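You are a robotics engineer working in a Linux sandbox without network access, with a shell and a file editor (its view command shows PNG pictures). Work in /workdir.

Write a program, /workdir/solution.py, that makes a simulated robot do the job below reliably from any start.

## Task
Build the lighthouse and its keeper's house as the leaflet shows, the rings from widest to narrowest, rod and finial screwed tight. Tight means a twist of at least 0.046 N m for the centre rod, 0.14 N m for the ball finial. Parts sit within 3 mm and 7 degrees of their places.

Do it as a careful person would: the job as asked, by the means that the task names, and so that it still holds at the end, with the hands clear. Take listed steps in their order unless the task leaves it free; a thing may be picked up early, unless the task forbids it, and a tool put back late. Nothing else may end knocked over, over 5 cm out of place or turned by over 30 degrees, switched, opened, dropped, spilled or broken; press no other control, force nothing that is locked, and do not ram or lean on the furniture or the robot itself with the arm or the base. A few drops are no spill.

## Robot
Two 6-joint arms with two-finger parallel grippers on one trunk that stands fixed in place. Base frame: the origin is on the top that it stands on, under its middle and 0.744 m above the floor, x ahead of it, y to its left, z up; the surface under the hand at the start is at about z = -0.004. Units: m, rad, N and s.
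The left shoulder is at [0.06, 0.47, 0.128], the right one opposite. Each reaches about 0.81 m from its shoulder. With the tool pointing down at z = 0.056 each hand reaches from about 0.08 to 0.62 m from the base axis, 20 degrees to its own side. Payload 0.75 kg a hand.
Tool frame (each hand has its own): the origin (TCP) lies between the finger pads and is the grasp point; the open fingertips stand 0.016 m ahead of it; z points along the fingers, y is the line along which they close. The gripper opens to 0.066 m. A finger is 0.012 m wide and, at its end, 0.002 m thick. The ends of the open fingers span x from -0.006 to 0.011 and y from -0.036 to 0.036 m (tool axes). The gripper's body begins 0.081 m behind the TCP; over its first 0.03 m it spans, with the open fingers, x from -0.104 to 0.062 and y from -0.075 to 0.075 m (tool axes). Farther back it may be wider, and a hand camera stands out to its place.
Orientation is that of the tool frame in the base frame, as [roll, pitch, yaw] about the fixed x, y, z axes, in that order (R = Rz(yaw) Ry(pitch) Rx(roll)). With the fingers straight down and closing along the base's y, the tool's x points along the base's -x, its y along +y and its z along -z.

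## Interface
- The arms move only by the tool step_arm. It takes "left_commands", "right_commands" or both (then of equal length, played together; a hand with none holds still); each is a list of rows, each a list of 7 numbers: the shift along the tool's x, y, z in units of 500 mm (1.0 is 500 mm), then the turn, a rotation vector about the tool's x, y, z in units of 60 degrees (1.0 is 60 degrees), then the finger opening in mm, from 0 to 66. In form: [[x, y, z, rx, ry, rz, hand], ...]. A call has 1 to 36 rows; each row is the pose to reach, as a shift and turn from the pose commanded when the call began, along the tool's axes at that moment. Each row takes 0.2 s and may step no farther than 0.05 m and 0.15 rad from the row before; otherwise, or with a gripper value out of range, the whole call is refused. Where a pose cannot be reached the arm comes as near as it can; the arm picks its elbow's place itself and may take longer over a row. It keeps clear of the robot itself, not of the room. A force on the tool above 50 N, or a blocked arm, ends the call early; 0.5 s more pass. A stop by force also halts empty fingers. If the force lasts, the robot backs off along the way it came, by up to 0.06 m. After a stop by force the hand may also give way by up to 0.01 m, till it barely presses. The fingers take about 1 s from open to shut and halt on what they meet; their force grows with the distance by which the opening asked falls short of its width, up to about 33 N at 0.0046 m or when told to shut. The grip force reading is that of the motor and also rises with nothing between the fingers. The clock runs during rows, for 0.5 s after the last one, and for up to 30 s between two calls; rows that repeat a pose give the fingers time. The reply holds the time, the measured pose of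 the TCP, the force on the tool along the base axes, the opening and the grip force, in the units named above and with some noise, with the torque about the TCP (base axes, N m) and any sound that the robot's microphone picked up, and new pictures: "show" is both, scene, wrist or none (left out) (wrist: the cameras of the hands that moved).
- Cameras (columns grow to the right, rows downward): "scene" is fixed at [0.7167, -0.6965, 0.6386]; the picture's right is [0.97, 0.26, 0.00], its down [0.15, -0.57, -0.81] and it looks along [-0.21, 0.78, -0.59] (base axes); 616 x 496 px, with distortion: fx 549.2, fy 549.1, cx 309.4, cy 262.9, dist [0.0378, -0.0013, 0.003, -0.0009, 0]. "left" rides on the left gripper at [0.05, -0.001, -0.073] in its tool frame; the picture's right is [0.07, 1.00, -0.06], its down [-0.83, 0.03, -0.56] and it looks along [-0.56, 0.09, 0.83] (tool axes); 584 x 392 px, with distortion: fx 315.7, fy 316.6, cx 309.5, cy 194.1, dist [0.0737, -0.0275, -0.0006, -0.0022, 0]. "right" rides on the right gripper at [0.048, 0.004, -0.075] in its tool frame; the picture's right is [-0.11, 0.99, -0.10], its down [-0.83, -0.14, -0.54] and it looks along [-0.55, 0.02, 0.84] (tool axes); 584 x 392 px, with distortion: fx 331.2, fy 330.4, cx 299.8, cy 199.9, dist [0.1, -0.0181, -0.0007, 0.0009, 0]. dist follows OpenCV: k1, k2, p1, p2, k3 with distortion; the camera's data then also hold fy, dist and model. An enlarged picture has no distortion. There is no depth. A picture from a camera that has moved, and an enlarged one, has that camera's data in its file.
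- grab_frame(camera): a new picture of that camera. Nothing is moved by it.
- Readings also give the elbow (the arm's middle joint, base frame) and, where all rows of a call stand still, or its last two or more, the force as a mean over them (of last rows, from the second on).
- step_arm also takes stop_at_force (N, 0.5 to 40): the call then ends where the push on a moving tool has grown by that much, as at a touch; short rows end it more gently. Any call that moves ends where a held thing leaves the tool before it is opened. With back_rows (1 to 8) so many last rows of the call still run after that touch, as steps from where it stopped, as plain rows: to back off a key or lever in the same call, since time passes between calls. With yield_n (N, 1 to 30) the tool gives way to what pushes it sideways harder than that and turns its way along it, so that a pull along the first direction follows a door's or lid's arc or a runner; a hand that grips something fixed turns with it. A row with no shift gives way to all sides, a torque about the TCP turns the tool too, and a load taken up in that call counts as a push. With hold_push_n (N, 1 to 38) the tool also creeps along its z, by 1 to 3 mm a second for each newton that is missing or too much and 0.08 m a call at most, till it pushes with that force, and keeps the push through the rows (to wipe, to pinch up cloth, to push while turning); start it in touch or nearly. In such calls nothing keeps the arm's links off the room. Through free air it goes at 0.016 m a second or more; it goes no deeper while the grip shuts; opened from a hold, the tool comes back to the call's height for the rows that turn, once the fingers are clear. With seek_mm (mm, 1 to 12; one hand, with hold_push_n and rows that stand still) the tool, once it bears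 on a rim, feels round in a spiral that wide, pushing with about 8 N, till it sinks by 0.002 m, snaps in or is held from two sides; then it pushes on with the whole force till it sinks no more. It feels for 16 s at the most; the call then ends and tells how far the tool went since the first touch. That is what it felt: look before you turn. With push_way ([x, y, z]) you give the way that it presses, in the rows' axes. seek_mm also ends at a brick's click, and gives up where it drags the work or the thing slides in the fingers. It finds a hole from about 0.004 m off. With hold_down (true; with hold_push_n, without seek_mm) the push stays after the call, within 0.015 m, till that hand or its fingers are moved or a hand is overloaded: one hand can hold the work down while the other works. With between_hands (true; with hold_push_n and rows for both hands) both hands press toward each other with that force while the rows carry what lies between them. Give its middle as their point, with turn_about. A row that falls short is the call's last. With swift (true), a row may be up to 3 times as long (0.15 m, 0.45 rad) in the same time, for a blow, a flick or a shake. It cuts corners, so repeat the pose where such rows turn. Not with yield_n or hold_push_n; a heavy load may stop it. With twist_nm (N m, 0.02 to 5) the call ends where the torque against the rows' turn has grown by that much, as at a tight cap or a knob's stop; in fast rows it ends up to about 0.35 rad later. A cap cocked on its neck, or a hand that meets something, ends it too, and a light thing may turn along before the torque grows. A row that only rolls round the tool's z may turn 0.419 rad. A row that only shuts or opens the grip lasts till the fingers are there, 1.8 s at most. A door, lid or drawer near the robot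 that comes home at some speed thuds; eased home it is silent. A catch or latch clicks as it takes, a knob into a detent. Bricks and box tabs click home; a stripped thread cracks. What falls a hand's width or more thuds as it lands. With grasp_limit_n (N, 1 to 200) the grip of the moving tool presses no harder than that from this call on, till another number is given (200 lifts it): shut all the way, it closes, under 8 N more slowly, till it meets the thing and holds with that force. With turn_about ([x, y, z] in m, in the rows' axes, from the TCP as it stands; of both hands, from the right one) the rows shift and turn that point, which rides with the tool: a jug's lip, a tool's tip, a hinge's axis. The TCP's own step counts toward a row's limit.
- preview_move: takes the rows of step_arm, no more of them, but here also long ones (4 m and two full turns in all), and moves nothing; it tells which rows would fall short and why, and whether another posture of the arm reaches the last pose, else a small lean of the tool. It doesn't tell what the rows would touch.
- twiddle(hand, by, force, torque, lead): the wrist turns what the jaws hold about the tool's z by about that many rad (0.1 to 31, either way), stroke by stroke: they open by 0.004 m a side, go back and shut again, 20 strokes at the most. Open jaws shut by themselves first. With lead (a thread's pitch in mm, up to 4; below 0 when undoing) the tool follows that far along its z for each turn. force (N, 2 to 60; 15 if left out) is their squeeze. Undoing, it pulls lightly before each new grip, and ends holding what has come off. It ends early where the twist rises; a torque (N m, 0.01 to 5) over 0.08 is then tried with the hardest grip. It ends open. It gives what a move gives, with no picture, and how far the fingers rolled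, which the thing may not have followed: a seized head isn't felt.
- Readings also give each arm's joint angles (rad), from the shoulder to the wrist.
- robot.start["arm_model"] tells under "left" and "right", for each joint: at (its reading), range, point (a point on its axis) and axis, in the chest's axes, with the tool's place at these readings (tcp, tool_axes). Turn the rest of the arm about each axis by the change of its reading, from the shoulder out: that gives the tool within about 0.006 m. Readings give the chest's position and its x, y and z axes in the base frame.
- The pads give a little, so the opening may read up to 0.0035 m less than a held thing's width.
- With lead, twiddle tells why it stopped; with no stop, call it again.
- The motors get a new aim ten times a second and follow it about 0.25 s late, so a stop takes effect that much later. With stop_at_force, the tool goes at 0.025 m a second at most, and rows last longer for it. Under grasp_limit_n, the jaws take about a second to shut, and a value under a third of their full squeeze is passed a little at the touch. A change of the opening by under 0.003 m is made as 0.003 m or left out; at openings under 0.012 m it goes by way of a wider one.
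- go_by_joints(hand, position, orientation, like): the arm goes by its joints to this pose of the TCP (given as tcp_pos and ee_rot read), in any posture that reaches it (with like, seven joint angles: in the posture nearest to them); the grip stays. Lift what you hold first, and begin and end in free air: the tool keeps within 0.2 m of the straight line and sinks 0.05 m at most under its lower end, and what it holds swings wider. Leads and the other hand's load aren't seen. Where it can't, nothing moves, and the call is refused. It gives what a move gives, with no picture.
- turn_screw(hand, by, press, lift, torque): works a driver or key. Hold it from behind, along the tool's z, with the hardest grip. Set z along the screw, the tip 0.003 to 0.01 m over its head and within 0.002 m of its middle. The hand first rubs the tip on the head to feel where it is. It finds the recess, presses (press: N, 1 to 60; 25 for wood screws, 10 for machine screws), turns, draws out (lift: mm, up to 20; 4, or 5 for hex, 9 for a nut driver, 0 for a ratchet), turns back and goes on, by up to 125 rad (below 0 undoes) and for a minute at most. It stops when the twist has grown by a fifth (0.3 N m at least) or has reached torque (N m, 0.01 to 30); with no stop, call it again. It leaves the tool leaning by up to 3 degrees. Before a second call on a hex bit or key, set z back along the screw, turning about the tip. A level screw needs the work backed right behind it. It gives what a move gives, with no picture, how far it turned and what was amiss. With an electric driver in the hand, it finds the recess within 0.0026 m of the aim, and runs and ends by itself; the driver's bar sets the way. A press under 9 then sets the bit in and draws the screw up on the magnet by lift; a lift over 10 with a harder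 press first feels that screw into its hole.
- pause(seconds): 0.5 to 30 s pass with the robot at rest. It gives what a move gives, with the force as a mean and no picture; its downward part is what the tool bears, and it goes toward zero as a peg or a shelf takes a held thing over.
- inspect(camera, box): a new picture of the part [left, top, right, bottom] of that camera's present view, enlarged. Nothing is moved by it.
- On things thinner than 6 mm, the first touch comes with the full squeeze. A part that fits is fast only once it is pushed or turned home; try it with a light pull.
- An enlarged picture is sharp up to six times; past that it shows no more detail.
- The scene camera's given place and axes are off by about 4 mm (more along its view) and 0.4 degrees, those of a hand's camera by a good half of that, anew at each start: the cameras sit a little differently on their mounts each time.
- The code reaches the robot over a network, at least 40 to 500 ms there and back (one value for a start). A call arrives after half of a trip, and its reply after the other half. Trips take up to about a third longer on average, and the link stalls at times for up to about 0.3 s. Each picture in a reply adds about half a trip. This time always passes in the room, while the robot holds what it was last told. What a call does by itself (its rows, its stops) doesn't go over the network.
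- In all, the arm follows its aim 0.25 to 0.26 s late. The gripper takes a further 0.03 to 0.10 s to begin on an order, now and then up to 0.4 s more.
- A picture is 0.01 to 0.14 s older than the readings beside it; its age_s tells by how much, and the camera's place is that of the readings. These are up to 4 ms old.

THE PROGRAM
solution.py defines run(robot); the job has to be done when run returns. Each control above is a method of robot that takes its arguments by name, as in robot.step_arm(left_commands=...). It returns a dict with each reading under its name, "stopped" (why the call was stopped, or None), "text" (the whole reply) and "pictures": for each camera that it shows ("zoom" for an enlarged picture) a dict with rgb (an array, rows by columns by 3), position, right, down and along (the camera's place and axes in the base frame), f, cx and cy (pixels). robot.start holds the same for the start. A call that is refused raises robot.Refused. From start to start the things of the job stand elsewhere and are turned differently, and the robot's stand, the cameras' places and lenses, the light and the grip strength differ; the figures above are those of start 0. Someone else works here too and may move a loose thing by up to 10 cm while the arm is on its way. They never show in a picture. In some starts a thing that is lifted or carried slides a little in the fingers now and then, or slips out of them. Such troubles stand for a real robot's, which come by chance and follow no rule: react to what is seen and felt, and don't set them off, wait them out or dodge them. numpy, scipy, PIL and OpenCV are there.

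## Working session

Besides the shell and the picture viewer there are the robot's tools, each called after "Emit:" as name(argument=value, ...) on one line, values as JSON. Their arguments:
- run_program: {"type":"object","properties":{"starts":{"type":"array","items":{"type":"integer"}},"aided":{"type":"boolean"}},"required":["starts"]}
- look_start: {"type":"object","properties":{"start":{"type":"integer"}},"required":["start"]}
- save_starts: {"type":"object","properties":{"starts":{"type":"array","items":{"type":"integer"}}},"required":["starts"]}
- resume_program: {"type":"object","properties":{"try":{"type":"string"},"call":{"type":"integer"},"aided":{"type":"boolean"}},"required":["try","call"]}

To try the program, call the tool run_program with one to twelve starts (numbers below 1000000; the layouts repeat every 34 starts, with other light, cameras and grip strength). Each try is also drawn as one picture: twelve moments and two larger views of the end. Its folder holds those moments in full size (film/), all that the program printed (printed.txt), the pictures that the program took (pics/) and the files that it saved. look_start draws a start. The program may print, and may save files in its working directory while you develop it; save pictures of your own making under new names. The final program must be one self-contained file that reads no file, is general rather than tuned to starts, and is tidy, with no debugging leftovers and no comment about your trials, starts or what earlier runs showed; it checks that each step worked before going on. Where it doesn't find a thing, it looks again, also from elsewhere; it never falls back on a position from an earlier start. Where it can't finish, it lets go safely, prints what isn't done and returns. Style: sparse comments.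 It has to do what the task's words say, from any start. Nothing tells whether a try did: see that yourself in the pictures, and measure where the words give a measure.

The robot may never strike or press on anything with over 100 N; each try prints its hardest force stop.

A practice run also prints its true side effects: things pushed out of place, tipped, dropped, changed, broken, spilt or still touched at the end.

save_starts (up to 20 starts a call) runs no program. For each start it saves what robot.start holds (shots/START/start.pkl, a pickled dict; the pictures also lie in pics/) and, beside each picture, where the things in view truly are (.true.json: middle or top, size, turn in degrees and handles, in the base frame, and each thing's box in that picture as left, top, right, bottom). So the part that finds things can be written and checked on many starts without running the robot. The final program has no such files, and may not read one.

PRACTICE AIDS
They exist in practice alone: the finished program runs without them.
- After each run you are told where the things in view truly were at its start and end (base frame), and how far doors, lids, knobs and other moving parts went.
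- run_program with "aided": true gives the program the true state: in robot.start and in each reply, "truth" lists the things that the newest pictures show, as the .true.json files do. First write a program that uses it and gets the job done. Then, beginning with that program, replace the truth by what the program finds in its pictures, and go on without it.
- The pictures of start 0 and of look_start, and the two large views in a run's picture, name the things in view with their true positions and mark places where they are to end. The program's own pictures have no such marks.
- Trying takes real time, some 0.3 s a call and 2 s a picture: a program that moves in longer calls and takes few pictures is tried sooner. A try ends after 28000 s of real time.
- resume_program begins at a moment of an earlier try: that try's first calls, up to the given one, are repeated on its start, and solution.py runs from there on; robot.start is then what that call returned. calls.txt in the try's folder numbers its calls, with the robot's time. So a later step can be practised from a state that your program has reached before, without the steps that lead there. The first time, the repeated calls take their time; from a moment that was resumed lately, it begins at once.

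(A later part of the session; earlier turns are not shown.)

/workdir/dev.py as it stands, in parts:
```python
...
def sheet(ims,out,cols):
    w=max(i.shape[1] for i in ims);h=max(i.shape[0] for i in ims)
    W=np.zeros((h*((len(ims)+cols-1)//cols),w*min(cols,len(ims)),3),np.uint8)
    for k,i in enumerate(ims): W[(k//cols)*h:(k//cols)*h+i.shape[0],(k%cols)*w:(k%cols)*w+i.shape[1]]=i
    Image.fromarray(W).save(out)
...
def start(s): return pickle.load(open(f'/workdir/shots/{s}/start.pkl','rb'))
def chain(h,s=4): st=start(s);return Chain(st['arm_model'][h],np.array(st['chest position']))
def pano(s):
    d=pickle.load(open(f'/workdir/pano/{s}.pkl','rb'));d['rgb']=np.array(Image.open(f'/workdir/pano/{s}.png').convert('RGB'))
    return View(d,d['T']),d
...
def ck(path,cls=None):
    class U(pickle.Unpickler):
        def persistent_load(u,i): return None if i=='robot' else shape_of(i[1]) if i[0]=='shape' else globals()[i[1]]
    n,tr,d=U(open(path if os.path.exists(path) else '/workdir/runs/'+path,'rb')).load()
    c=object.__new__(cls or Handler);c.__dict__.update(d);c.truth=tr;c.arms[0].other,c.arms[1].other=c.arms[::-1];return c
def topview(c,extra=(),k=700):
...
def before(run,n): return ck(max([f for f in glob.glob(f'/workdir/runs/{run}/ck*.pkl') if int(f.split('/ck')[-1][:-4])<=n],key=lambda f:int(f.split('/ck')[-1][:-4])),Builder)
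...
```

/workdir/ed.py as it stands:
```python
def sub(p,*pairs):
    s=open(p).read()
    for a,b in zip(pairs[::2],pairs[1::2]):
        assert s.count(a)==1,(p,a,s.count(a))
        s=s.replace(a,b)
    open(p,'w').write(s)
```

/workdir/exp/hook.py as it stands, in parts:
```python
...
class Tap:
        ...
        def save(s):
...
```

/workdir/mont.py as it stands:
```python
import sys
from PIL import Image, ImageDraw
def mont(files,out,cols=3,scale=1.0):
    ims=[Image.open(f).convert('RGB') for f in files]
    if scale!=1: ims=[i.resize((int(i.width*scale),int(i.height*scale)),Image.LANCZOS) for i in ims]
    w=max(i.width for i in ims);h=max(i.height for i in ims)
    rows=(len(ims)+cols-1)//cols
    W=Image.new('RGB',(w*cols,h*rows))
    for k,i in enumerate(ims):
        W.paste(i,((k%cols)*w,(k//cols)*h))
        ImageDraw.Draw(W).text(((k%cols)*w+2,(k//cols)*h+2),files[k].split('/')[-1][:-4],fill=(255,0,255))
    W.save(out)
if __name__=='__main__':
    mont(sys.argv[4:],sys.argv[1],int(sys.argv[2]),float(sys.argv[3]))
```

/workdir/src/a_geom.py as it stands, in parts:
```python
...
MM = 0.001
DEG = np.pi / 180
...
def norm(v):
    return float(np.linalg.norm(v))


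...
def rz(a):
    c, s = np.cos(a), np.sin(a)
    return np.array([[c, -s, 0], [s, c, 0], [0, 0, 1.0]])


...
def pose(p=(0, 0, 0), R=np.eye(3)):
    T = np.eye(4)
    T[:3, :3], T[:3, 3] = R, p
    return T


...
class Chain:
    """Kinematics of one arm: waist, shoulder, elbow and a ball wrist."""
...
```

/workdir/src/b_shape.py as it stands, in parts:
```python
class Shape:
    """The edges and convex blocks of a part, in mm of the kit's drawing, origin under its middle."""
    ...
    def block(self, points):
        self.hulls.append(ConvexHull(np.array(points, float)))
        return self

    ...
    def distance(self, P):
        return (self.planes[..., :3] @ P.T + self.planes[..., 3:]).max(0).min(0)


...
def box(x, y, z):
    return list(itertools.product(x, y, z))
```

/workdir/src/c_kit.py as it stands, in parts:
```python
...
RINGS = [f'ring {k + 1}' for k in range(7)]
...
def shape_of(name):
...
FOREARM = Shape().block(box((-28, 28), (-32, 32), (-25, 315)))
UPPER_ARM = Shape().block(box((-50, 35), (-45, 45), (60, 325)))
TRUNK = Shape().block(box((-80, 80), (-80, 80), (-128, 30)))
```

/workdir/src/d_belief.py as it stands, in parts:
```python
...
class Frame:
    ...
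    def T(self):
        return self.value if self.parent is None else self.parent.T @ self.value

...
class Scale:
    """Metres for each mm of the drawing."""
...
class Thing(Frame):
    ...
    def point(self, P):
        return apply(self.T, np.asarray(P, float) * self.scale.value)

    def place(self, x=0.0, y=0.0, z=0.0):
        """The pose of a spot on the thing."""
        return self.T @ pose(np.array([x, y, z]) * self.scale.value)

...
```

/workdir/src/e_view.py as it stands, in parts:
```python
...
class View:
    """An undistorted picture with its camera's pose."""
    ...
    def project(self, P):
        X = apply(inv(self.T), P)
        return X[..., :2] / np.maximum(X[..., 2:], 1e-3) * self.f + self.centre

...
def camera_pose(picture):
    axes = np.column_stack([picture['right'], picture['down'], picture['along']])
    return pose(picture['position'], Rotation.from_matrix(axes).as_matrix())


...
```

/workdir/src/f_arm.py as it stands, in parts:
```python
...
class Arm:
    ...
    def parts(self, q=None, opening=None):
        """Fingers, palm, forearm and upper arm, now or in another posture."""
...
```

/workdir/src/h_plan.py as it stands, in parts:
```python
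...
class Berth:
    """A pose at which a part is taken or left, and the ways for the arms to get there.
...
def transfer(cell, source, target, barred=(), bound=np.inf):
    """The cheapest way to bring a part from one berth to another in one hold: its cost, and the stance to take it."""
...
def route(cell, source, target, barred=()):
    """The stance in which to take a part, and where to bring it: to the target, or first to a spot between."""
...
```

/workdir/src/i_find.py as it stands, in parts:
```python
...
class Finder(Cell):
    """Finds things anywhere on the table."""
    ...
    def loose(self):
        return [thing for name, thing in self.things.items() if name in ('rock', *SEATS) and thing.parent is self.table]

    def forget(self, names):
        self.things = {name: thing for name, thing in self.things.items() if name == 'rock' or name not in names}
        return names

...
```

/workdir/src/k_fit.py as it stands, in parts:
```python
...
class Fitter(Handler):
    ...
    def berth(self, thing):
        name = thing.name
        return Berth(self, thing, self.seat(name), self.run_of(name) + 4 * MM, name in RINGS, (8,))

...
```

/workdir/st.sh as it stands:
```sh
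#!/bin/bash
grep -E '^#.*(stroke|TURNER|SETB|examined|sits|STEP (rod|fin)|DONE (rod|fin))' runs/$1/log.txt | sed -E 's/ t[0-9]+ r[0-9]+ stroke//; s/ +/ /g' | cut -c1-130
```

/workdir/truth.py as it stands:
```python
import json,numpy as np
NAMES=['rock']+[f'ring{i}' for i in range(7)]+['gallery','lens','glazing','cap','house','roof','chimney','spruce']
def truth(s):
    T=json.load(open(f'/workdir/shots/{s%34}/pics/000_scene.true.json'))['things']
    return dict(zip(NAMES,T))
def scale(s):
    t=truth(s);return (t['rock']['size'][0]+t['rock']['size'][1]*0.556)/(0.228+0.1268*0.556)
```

View /workdir/v/m.png

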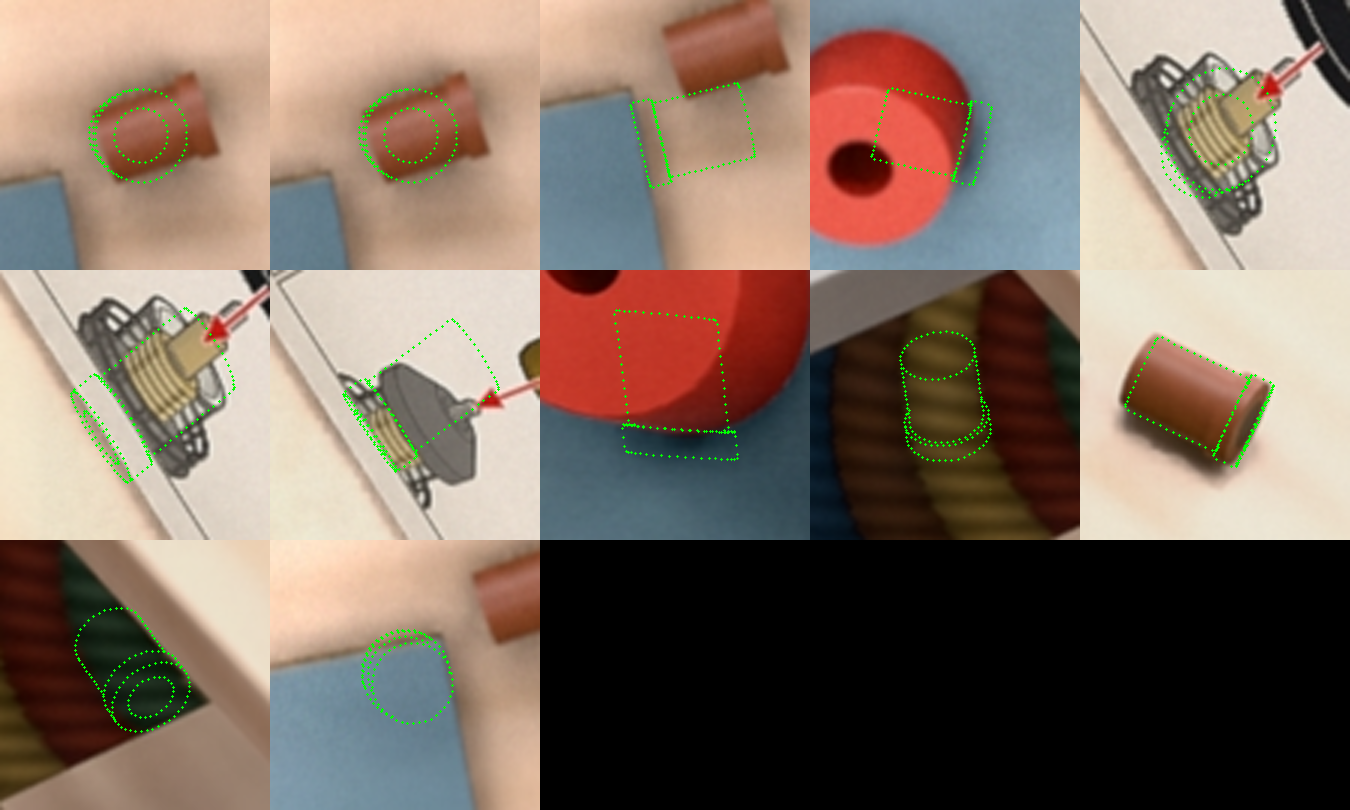

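```bash
cd /workdir && grep -n 'STEP ring 1' runs/031_start168/log.txt | head -3; awk '/STEP ring 1/{f=1} f' runs/031_start168/log.txt | grep -E '^#|ring 1|^!' | head -32 | cut -c1-170; ls runs/031_start168/film
```

```text
636:#557 t1198 r3937 STEP ring 1
648:#573 t1254 r4001 STEP ring 1
664:#590 t1310 r4154 STEP ring 1
#557 t1198 r3937 STEP ring 1
#557 t1198 r3951 pick left lean 58 cost 2.2
   560l ring 1   sh0.98 n175 su2 d[-0.7  0.2  0.4 -0.8 -0.   0. ] err[0.2 0.7 3.3] tilt 0.7/0
   562l ring 1   sh0.95 n225 su1 d[-0.1  0.2  0.4 -0.1 -0.2 -0.4] err[-0.1  0.9  3.4] tilt 0.7/0
   564l ring 1   sh0.97 n113 su1 d[ 0.2 -0.3  0.1  0.1  0.1  0.2] err[0.2 0.7 3.3] tilt 0.7/0
   566l ring 1   sh0.99 n127 su1 d[ 0.  -0.2 -0.2  0.   0.2  0.2] err[0.3 0.6 3.2] tilt 0.7/0
#567 t1238 r3984 width 52.9/56.2 sq 16 [ 0.7  0.   0.9 -0.4 -0.1 -0.1]
   569l ring 1   sh0.90 n132 su0 d[-0.4 -0.   0.4 -0.2 -0.2 -0. ] err[0.4 0.7 2.9] tilt 0.8/0
!   [570 step_arm] stopped in row 13 (left hand): the held thing left the tool; the commanded pose is now the measured one heard: thud
#570 t1245 r3994 SETBACK the left arm was stopped on its way < step fit carry travel follow send
#570 t1245 r3994 SETBACK lost sight of the ring 1 < 
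#570 t1245 r3994 let go drop -1
#573 t1254 r4001 STEP ring 1
#586 t1265 r4021 survey scene 1 missing []
   588s ring 1   sh0.98 n118 su3 d[ 0.7  0.4  1.8  5.  -2.  -0. ] err[ -8.2 -12.7 -15.8] tilt 174.6/174
#588 t1265 r4028 examined ring 1 tilt 176 -> 175
#588 t1265 r4131 SETBACK no hand can bring the ring 1 to its place < step route
#590 t1310 r4154 STEP ring 1
   594s ring 1   sh0.99 n118 su3 d[-0.2 -0.7  2.1  5.  -2.  -0. ] err[ -8.  -12.4 -15.4] tilt 174.6/174
#594 t1316 r4162 examined ring 1 tilt 175 -> 175
#594 t1316 r4259 SETBACK no hand can bring the ring 1 to its place < step route
#596 t1355 r4282 STEP ring 1
   600s ring 1   sh0.99 n118 su3 d[-0.4 -1.   2.1  5.  -2.  -0. ] err[ -8.1 -12.4 -15.4] tilt 174.6/174
#600 t1361 r4290 examined ring 1 tilt 175 -> 175
#600 t1361 r4384 SETBACK no hand can bring the ring 1 to its place < step route
#602 t1400 r4408 STEP ring 1
   606s ring 1   sh0.99 n118 su3 d[-0.4 -1.   2.1  5.  -2.  -0. ] err[ -8.  -12.4 -15.4] tilt 174.6/174
#606 t1406 r4417 examined ring 1 tilt 175 -> 175
#606 t1406 r4511 SETBACK no hand can bring the ring 1 to its place < step route
#608 t1445 r4536 STEP ring 1
   612s ring 1   sh1.00 n118 su3 d[-0.4 -1.   2.1  5.  -2.  -0. ] err[ -8.  -12.3 -15.4] tilt 174.6/174
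#612 t1450 r4545 examined ring 1 tilt 175 -> 175
00_0s.png
01_64s.png
02_100s.png
03_163s.png
04_258s.png
05_406s.png
06_570s.png
07_801s.png
08_988s.png
09_1221s.png
10_1486s.png
11_1762s.png
```

```bash
cd /workdir && python3 mont.py v/m.png 2 1 runs/031_start168/L0588s.jpg runs/031_start168/film/10_1486s.png runs/031_start168/L0569l.jpg runs/031_start168/film/09_1221s.png; cat > t19.py <<'E'
from dev import *
c=ck('031_start168/ck590.pkl',Builder)
Image.fromarray(topview(c)).save('v/top.png')
print(c.truth['ring 1'],c.things['ring 1'].T)
E
./py t19.py
```

```text
{'name': 'tower ring', 'centre': [0.528, -0.039, 0.037], 'size': [0.057, 0.057, 0.024], 'yaw': -36.0, 'tilt': 174, 'foot_top_z': [0.022, 0.053]} [[ 0.47 -0.88  0.03  0.52]
 [-0.88 -0.47  0.09 -0.05]
 [-0.06 -0.07 -1.    0.03]
 [ 0.    0.    0.    1.  ]]
```

View /workdir/v/m.png

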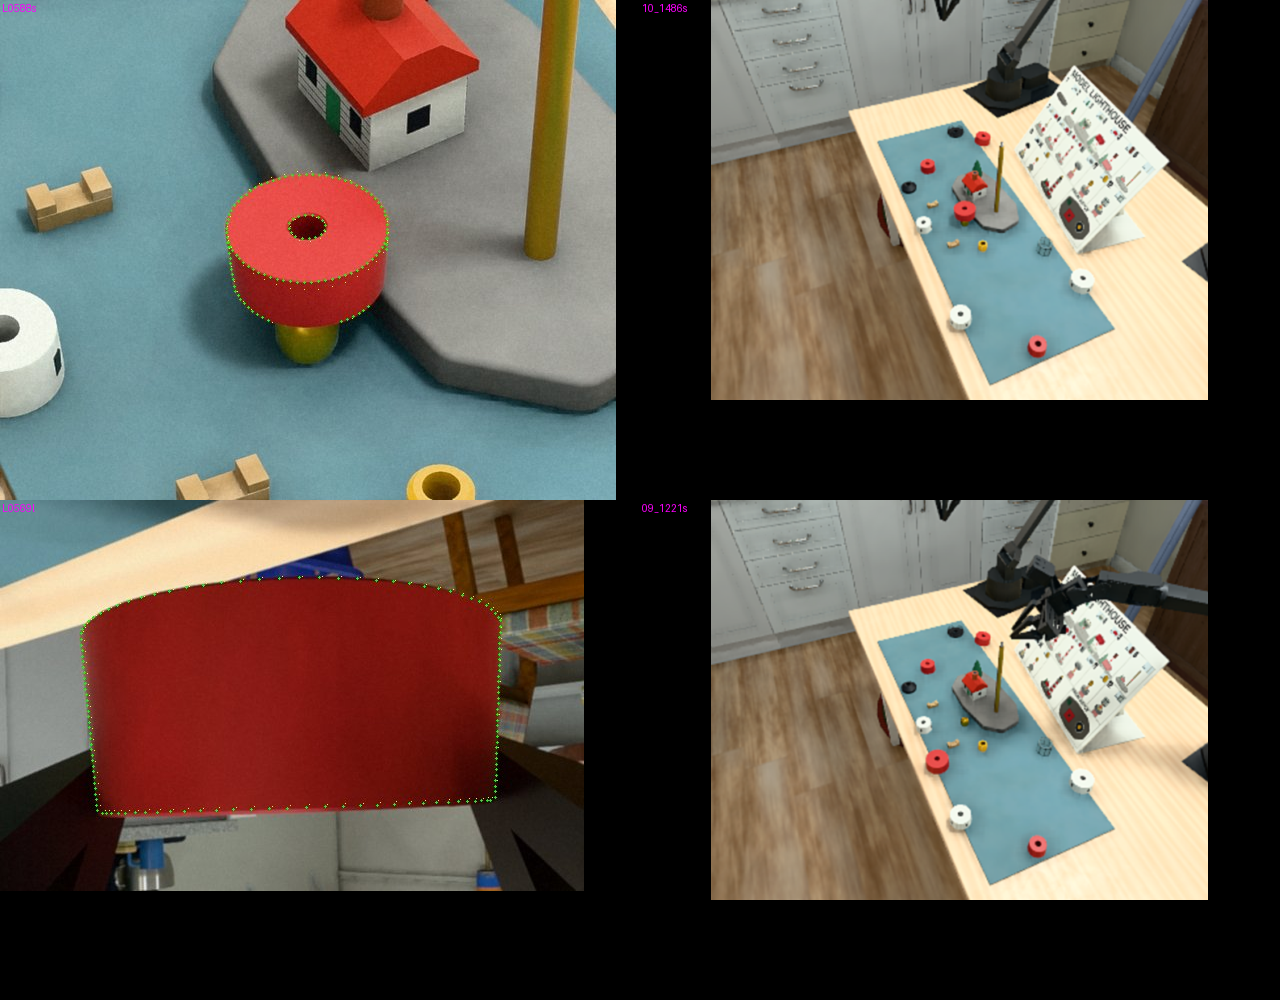

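```bash
cd /workdir && for d in runs/02[67]_* runs/03[01]_*; do echo -n "${d#runs/} " | sed 's/_start/:/'; awk '/STEP ring 1/{f=1} /STEP ring 2/{f=0} f&&/ pick /{l=$7} f&&/ width /{split($5,a,"/"); printf "L%s %.1f sq%s; ", l, a[1]-a[2], $7} /held thing left/{n++} END{if(n)printf " DROPS %d", n; printf " | "}' $d/log.txt; done; echo; grep -l 'heard: thud' runs/02[67]_*/log.txt runs/03[01]_*/log.txt | xargs grep -c thud; grep -h ' MOVED' runs/031*/log.txt | grep -v -E 'rock|chimney' | cut -c1-100 | head -20
```

```text
026:102 L58 -2.9 sq16;  | 026:103 L52 -3.7 sq16;  | 026:104 L52 -2.9 sq16;  | 026:105  | 026:106 L58 -2.6 sq16;  | 026:107  | 026:108 L58 -2.4 sq17;  | 026:109  | 026:110  | 026:111  | 026:112 L58 -3.0 sq16;  | 026:113 L52 -2.7 sq16;  DROPS 2 | 027:114 L58 -2.5 sq16;  | 027:115 L58 -2.3 sq18;  | 027:116 L58 -2.7 sq16;  DROPS 10 | 027:117 L58 -3.1 sq17; L52 -3.6 sq16;  DROPS 2 | 027:118 L58 -3.1 sq15;  | 027:119 L58 -2.7 sq16;  DROPS 2 | 027:120 L58 -3.2 sq16;  | 027:121 L58 -3.5 sq16;  | 030:122 L58 -3.4 sq16;  | 030:123 L58 -2.2 sq16;  | 030:124 L58 -3.5 sq15;  | 030:125 L58 -1.8 sq16;  DROPS 1 | 030:126 L58 -3.0 sq16;  | 030:127 L58 -3.0 sq16;  | 030:128 L58 -2.4 sq16; L58 -2.7 sq16;  DROPS 1 | 030:129 L58 -3.1 sq16;  | 030:130 L58 -2.4 sq15;  | 030:131 L58 -3.7 sq16;  | 030:132 L58 -2.8 sq15;  | 030:133 L58 -1.9 sq17;  | 031:145  | 031:156 L58 -2.5 sq15;  | 031:158  | 031:159 L58 -2.1 sq16;  | 031:160 L58 -2.6 sq16;  | 031:161 L58 -2.9 sq17;  | 031:162 L58 -3.3 sq18;  | 031:164 L58 -2.5 sq16;  | 031:165 L58 -3.7 sq16;  | 031:167 L58 -2.0 sq19;  | 031:168 L58 -3.3 sq16;  DROPS 1 | 031:169 L30 -2.7 sq16; L58 -1.8 sq15;  | 
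runs/027_start114/log.txt:1
runs/031_start168/log.txt:1
   15r lens     MOVED sh0.88 n26 su2 d[-4.9 -4.6 -1.1 -0.4  0.5 -0. ] err[-10.7 -16.2   1.5] tilt 0.
   51s spruce   MOVED sh0.98 n104 su2 d[-1.2 -0.4  0.7 -3.1  7.5 -0.1] err[ -4.5 -12.3   4.7] tilt 7
   15r lens     MOVED sh0.88 n25 su2 d[-4.5 -5.2 -1.5 -0.4  0.9 -0.3] err[-7.9 -6.8 -4.5] tilt 0.8/0
   93s spruce   MOVED sh0.95 n98 su1 d[-0.9  0.4  0.3  1.8  4.3  0.1] err[-4.3 -1.7  2.3] tilt 4.2/4
   799s finial   MOVED sh1.00 n38 su0 d[ 1.4  1.4 -0.1  0.6 -0.4  0. ] 
   994s spruce   MOVED sh0.98 n65 su0 d[ 0.2 -2.1  0.   0.   0.   0.3] err[-3.3 -1.8  3.2] tilt 0.1/
   70l spruce   MOVED sh0.89 n32 su2 d[ 0.5 -5.5  0.4  0.  -0.1 -0. ] err[ 1.8 -3.6 -0.5] tilt 0.1/0
   94s spruce   MOVED sh0.94 n87 su1 d[-0.6  0.1  0.8  0.4  5.6  0.3] err[1.8 2.6 0.9] tilt 5.5/5
   513l ring 2   MOVED sh0.85 n199 su9 d[ 0.   0.7 -9.3  4.1  0.5  0.2] err[-0.3  3.2  4.4] tilt 4.3
   785l lens     MOVED sh0.88 n43 su7 d[-0.8  0.1 -7.6 -0.7  0.7  0. ] err[-0.5  3.   4.7] tilt 0.2/
   786r lens     MOVED sh0.94 n77 su6 d[ 0.2  0.1  7.4  0.8 -0.2  0. ] err[-0.4  3.1 11.7] tilt 0.7/
   20r glazing  MOVED sh0.86 n37 su0 d[-1.3 -3.4  0.1 -0.1  0.1 -0.2] err[-1.3 -0.9  0. ] tilt 1.6/0
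   77s spruce   MOVED sh0.93 n111 su1 d[-1.  -0.8  0.3 -3.9  4.1 -0. ] err[-0.9  2.5 -2.3] tilt 5.3/
   58s spruce   MOVED sh0.94 n109 su1 d[-0.2 -0.4  0.8 -6.   1.8 -0. ] err[2.4 2.9 1.2] tilt 6.0/6
   610r lens     MOVED sh0.81 n46 su8 d[-1.   0.1 -8.3  0.5  0.  -0. ] err[2.5 0.9 3.5] tilt 1.3/1
   611l lens     MOVED sh0.95 n63 su7 d[ 0.6 -0.6  7.9  0.1  0.8  0. ] err[ 3.1  0.1 11.1] tilt 0.5/
   872s finial   MOVED sh0.94 n36 su0 d[ 1.2  1.2 -0.   0.  -0.  -0.5] 
   745s ring 5   MOVED sh0.99 n151 su1 d[-0.3 -0.1 -0.8  3.1 -2.   0. ] err[-4.  -1.5 -0. ] tilt 3.8
   889l gallery  MOVED sh0.87 n111 su13 d[ 2.4 -1.  -1.   0.  -0.2 -1.2] err[-1.3 -1.6  2.1] tilt 0.
   963s cap      MOVED sh0.92 n157 su1 d[-0.5 -0.8 -0.9  3.1 -2.9 -0.2] err[-4.6 -2.2  0.9] tilt 4.4
```

```bash
cd /workdir && for d in 026_start113 027_start117 027_start119 030_start125 030_start128; do echo == $d; grep -E '^[#!]' runs/$d/log.txt | grep -v stroke | grep -B2 -A7 'held thing left' | grep -v -E 'was stopped on|let go drop -1|STEP' | sed -E 's/ t[0-9]+ r[0-9]+//; s/; the commanded.*//' | cut -c1-110; done
```

```text
== 026_start113
#553 pick right lean 42 cost 0.7
#561 width 45.5/48.3 sq 15 [ 0.7  0.1 -1.6  0.1 -0.   0.4]
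!   [562 step_arm] stopped in row 7 (right hand): the held thing left the tool
#563 SETBACK lost sight of the ring 3 < 
#577 survey scene 1 missing []
#577 pick right lean 52 cost 0.8
#584 width 45.5/48.2 sq 15 [-0.5  0.  -1.   0.6 -0.2  0.5]
--
#849 pick left lean 52 cost 0.7
#861 width 32.9/33.5 sq 5 [-0.6  0.1  0.6 -0.2 -0.2  0.2]
!   [862 step_arm] stopped in row 7 (left hand): the held thing left the tool
#862 SETBACK lost sight of the glazing < 
#878 survey scene 1 missing []
#878 pick left lean 58 cost 0.8
#889 width 32.2/33.5 sq 8 [-0.2 -0.   0.  -0.  -0.2 -0. ]
== 027_start117
#476 pick right lean 58 cost 1.0
#485 width 50.7/53.8 sq 17 [ 0.7 -0.1 -0.9  0.   0.2 -0.3]
!   [486 step_arm] stopped in row 6 (right hand): the held thing left the tool
#487 SETBACK lost sight of the ring 1 < 
#501 survey scene 1 missing []
#501 pick right lean 52 cost 0.8
#508 width 50.2/53.8 sq 16 [ 1.3 -0.1 -0.7  0.3  0.1 -0.1]
--
#945 let go drop 0
#963 TURNER left 150 lean 50 brace [-10.4  -4.4  17.8]
!   [1102 step_arm] stopped in row 32 (left hand): the held thing left the tool
#1121 TURNER left 156 lean 40 brace [-5.9 -3.7 18.6]
#1154 DONE finial [ 0. -0.  0.] rock [429.    6.6] 101.3
#1156 FINISHED
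== 027_start119
#850 let go drop 0
#868 TURNER left 174 lean 50 brace [-8.  -5.4 16. ]
!   [1001 step_arm] stopped in row 33 (left hand): the held thing left the tool
#1021 TURNER left 180 lean 40 brace [ 1.2  0.4 16.3]
!   [1042 step_arm] stopped in row 20 (left hand): the held thing left the tool
#1062 TURNER left 186 lean 10 brace [-5.6 -6.7 17.5]
#1118 DONE finial [-0.  0.  0.] rock [415.7  64.3] 91.9
#1120 FINISHED
== 030_start125
#495 pick left lean 58 cost 0.9
#503 width 48.6/52.1 sq 16 [ 0.4 -0.2  0.5 -1.4  0.3 -1.3]
!   [504 step_arm] stopped in row 7 (left hand): the held thing left the tool
#504 SETBACK lost sight of the ring 2 < 
#520 survey scene 1 missing []
#530 examined ring 2 tilt 0 -> 0
#530 pick left lean 52 cost 0.8
== 030_start128
#556 pick right lean 58 cost 1.0
#564 width 53.9/56.3 sq 16 [ 0.   0.   0.2 -0.3  0.2 -0. ]
!   [565 step_arm] stopped in row 6 (right hand): the held thing left the tool
#566 SETBACK lost sight of the ring 1 < 
#581 survey scene 1 missing []
#591 examined ring 1 tilt 0 -> 0
#591 pick right lean 58 cost 1.1
```

```bash
cd /workdir && cat ed.py; cat > t19.py <<'E'
from dev import *
c=ck('031_start145/ck129.pkl',Builder)
t=c.things['roof'];src=Berth(c,t,t.T);tg=c.berth(t)
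for r in RINGS:
  for y in range(0,180,30):
    b=Berth(c,t,c.things[r].place(z=23.65)@pose(R=rz(y*DEG)),0.01,spares=(12,))
    a=transfer(c,b,tg)[0]
    if a<99: 
        a2=transfer(c,src,b)[0]
        if a2<99: print(r,y,a,a2)
c.forget([x.name for x in c.loose() if x.name not in('rod','roof')])
t0=time.time()
src=Berth(c,t,t.T);tg=c.berth(t);st,b=route(c,src,tg);print(b.T[:3,3],transfer(c,src,b)[0],transfer(c,b,tg)[0],time.time()-t0)
E
./py t19.py; grep -n 'class Thing' -A45 src/d_belief.py
```

```text
def sub(p,*pairs):
    s=open(p).read()
    for a,b in zip(pairs[::2],pairs[1::2]):
        assert s.count(a)==1,(p,a,s.count(a))
        s=s.replace(a,b)
    open(p,'w').write(s)
[ 0.37 -0.23  0.  ] 1.5139167367892468 15.48112061647273 22.650511741638184
42:class Thing(Frame):
43-    def __init__(self, name, shape, value, scale, parent=None):
44-        super().__init__(value, parent)
45-        self.name, self.shape, self.scale = name, shape, scale
46-
47-    @property
48-    def root(self):
49-        """The loose thing that it is part of."""
50-        return self.parent.root if isinstance(self.parent, Thing) else self
51-
52-    def at(self, T):
53-        return Thing(self.name, self.shape, T, Scale(self.scale.value))
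54-
55-    def local(self, P):
56-        return apply(inv(self.T), P) / self.scale.value
57-
58-    def point(self, P):
59-        return apply(self.T, np.asarray(P, float) * self.scale.value)
60-
61-    def place(self, x=0.0, y=0.0, z=0.0):
62-        """The pose of a spot on the thing."""
63-        return self.T @ pose(np.array([x, y, z]) * self.scale.value)
64-
65-    def hides(self, eye, P, grow):
66-        return self.shape.hides(self.local(eye), self.local(P), grow)
67-
68-    def distance(self, P):
69-        return self.shape.distance(self.local(P)) * self.scale.value
70-
71-
72-class Belief:
73-    """A Kalman filter over the poses of things and cameras, the arms' faults and the kit's size."""
74-    FLOOR = np.r_[spread(0.1, 0.2), 0.003]
75-
76-    def __init__(self):
77-        self.cov, self.nodes = np.zeros((0, 0)), []
78-
79-    def doubt(self, node, sigma):
80-        """Enter a node, or forget what was known of it."""
81-        if node.span is None:
82-            node.span = slice(len(self.cov), len(self.cov) + len(sigma))
83-            self.cov = block_diag(self.cov, np.eye(len(sigma)))
84-            self.nodes.append(node)
85-        self.fade(node.span, 0.0, sigma)
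86-        return node
87-
```

```bash
cd /workdir && python3 mont.py v/m.png 3 1 runs/031_start145/film/0[1-6]*.png
```

```text
(no output)
```

View /workdir/v/m.png

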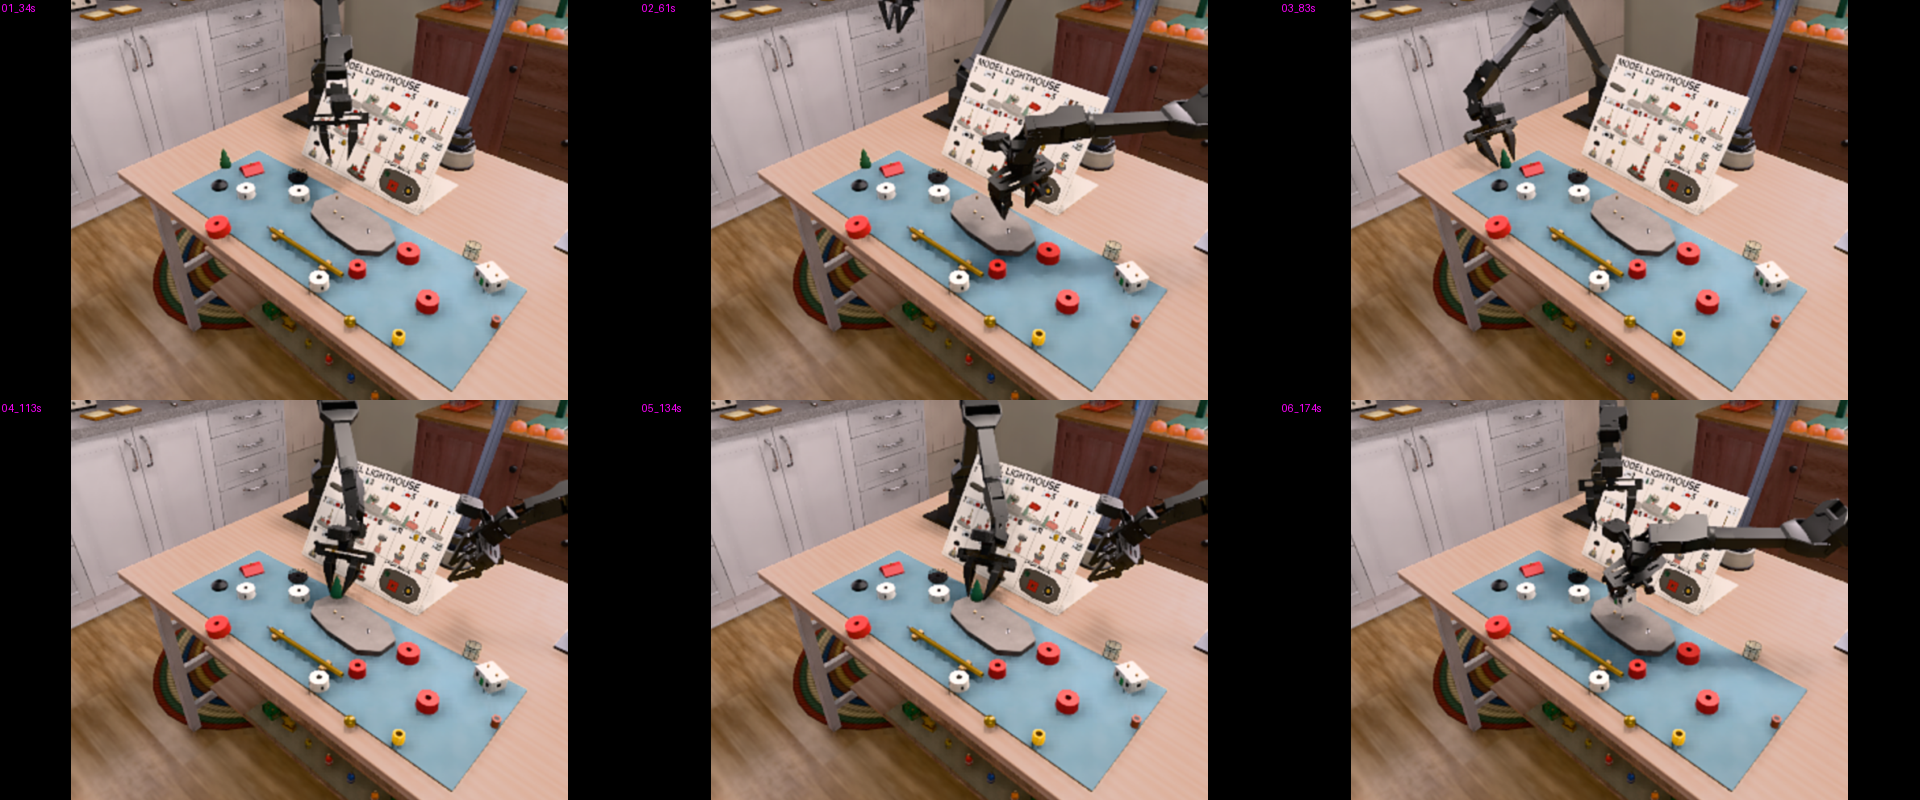

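```bash
cd /workdir && python3 - <<'E'
import ed
ed.sub('src/c_kit.py',"UPPER_ARM = Shape().block(box((-50, 35), (-45, 45), (60, 325)))",
"""UPPER_ARM = (Shape().block(box((-32, 10), (-28, 28), (60,)) + box((-78, -36), (-28, 28), (300,)))
             .block(box((-78,), (-48, 48), (262, 315)) + box((30,), (-48, 48), (280, 330))))""")
E
cat > t19.py <<'E'
from dev import *
import types
ims=[]
def over(c,v,arm,k=1):
    im=cv2.resize(v.rgb,None,fx=k,fy=k,interpolation=cv2.INTER_CUBIC);im=(255*(im/255.)**.6).astype(np.uint8);U=[]
    for p in arm.parts()[2:]:
        for h in p.shape.hulls:
            uv=(v.project(p.point(h.points))*k).astype(np.int32);cv2.polylines(im,[cv2.convexHull(uv)],True,(0,255,0) if 'upper' in p.name else (255,255,0),1)
            if 'upper' in p.name: U.append(uv)
    m=(np.vstack(U).mean(0).astype(int)-260).clip(0);ims.append(im[m[1]:m[1]+520,m[0]:m[0]+520])
for s in (0,1,2,3,5,9):
    st=start(s);c=Finder(SimpleNamespace(start=st));p=st['pictures']['scene'];v=View(p,camera_pose(p))
    arm=max(c.arms,key=lambda a:norm(a.chain.shoulder-v.T[:3,3]));over(c,v,arm,3)
sheet(ims,'v/m.png',3)
E
./py t19.py
```

```text
(no output)
```

View /workdir/v/m.png

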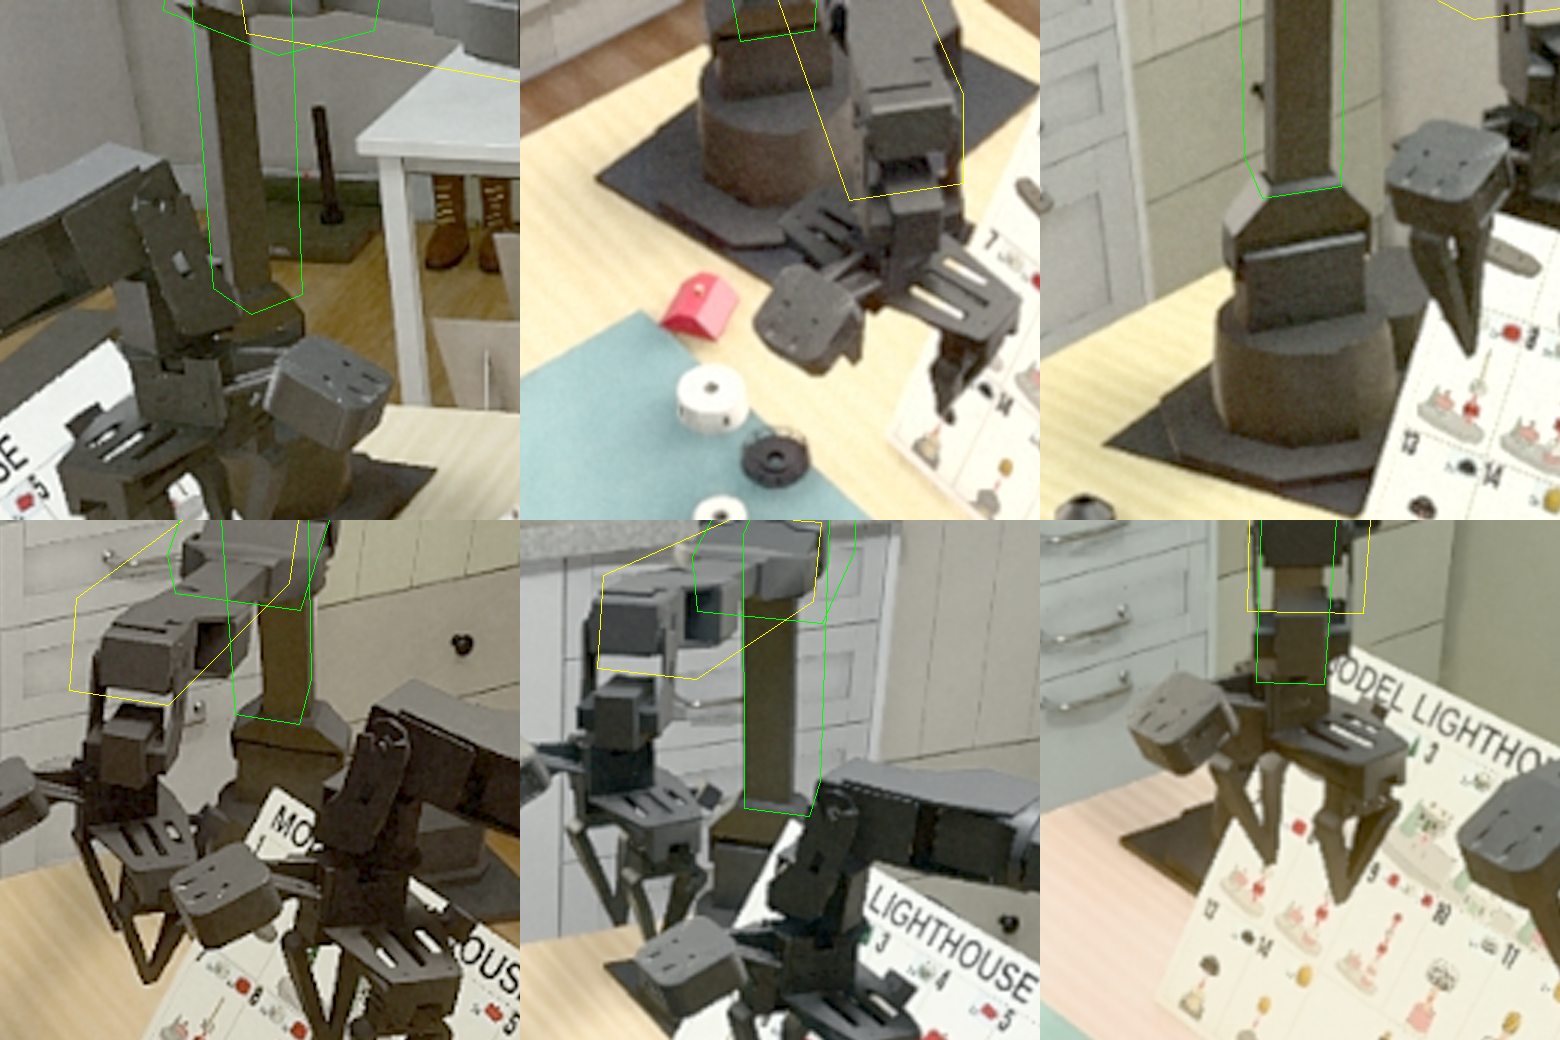

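```bash
cd /workdir && cat > t19.py <<'E'
from dev import *
HULL=Shape().block(box((-15,15),(-48,48),(0,))+box((-70,),(-40,40),(272,312))+box((17,),(-40,40),(290,322)))
for d in sorted(glob.glob('runs/02[67]_*')+glob.glob('runs/03[01]_*')):
    r=d[5:]
    try: c=before(r,200)
    except Exception as e: continue
    if 'leaflet' not in c.things: continue
    lf=c.things['leaflet'];P=lf.point(lf.shape.skin);st=pano(int(r.split('start')[1]))[1]['start'];o=[]
    for a in c.arms:
        q=np.array(st[a.side+'_joint angles'])[Chain.JOINTS];u=a.parts(q)[3]
        o.append((round(Thing('h',HULL,u.T,Scale(MM)).distance(P).min()/MM),round(u.distance(P).min()/MM)))
    if min(o)[0]<15: print(r,o)
c=ck('031_start145/ck129.pkl',Builder)
t=c.things['roof'];src=Berth(c,t,t.T);tg=c.berth(t)
t0=time.time();st,b=route(c,src,tg);print(b.T[:3,3],transfer(c,src,b)[0],transfer(c,b,tg)[0],time.time()-t0)
print(len(shape_of('leaflet').skin))
E
./py t19.py; grep -n 'def skin' -A14 src/b_shape.py;grep -n 'def distance' -A8 src/b_shape.py
```

```text
[ 0.44 -0.05  0.05] 4.379059669149399 1.8241878888465841 0.4935765266418457
391
25:    def skin(self):
26-        """Points all over the surface."""
27-        spacing = max(6.0, np.median(np.ptp(self.corners, axis=0)) / 12)
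28-        points = [self.corners] + [np.c_[r * np.cos(a), r * np.sin(a), z + 0 * a]
29-                                   for r, z, _ in self.wires for a in [np.arange(0, 2 * np.pi, 0.2)]]
30-        for hull in self.hulls:
31-            for a, b, c in hull.points[hull.simplices]:
32-                n = int(max(norm(b - a), norm(c - a), norm(c - b)) / spacing) + 1
33-                u, v = np.array(np.triu_indices(n + 1)) / n
34-                points.append(a + np.outer(u, b - a) + np.outer(1 - v, c - a))
35-        points = np.vstack(points)
36-        first = np.unique(np.floor(points / spacing), axis=0, return_index=True)[1]
37-        return points[np.sort(first)]
38-
39-    def turned(self, profile, at=(0, 0), smooth=False):
119:    def distance(self, P):
120-        return (self.planes[..., :3] @ P.T + self.planes[..., 3:]).max(0).min(0)
121-
122-
123-def along(A, B, spacing, outline):
124-    n = int(np.clip(round(norm(B - A) / spacing), 1, 80))
125-    return A + np.outer((np.arange(n) + 0.5) / n, B - A), np.tile(unit(B - A), (n, 1)), np.full(n, outline)
126-
127-
```

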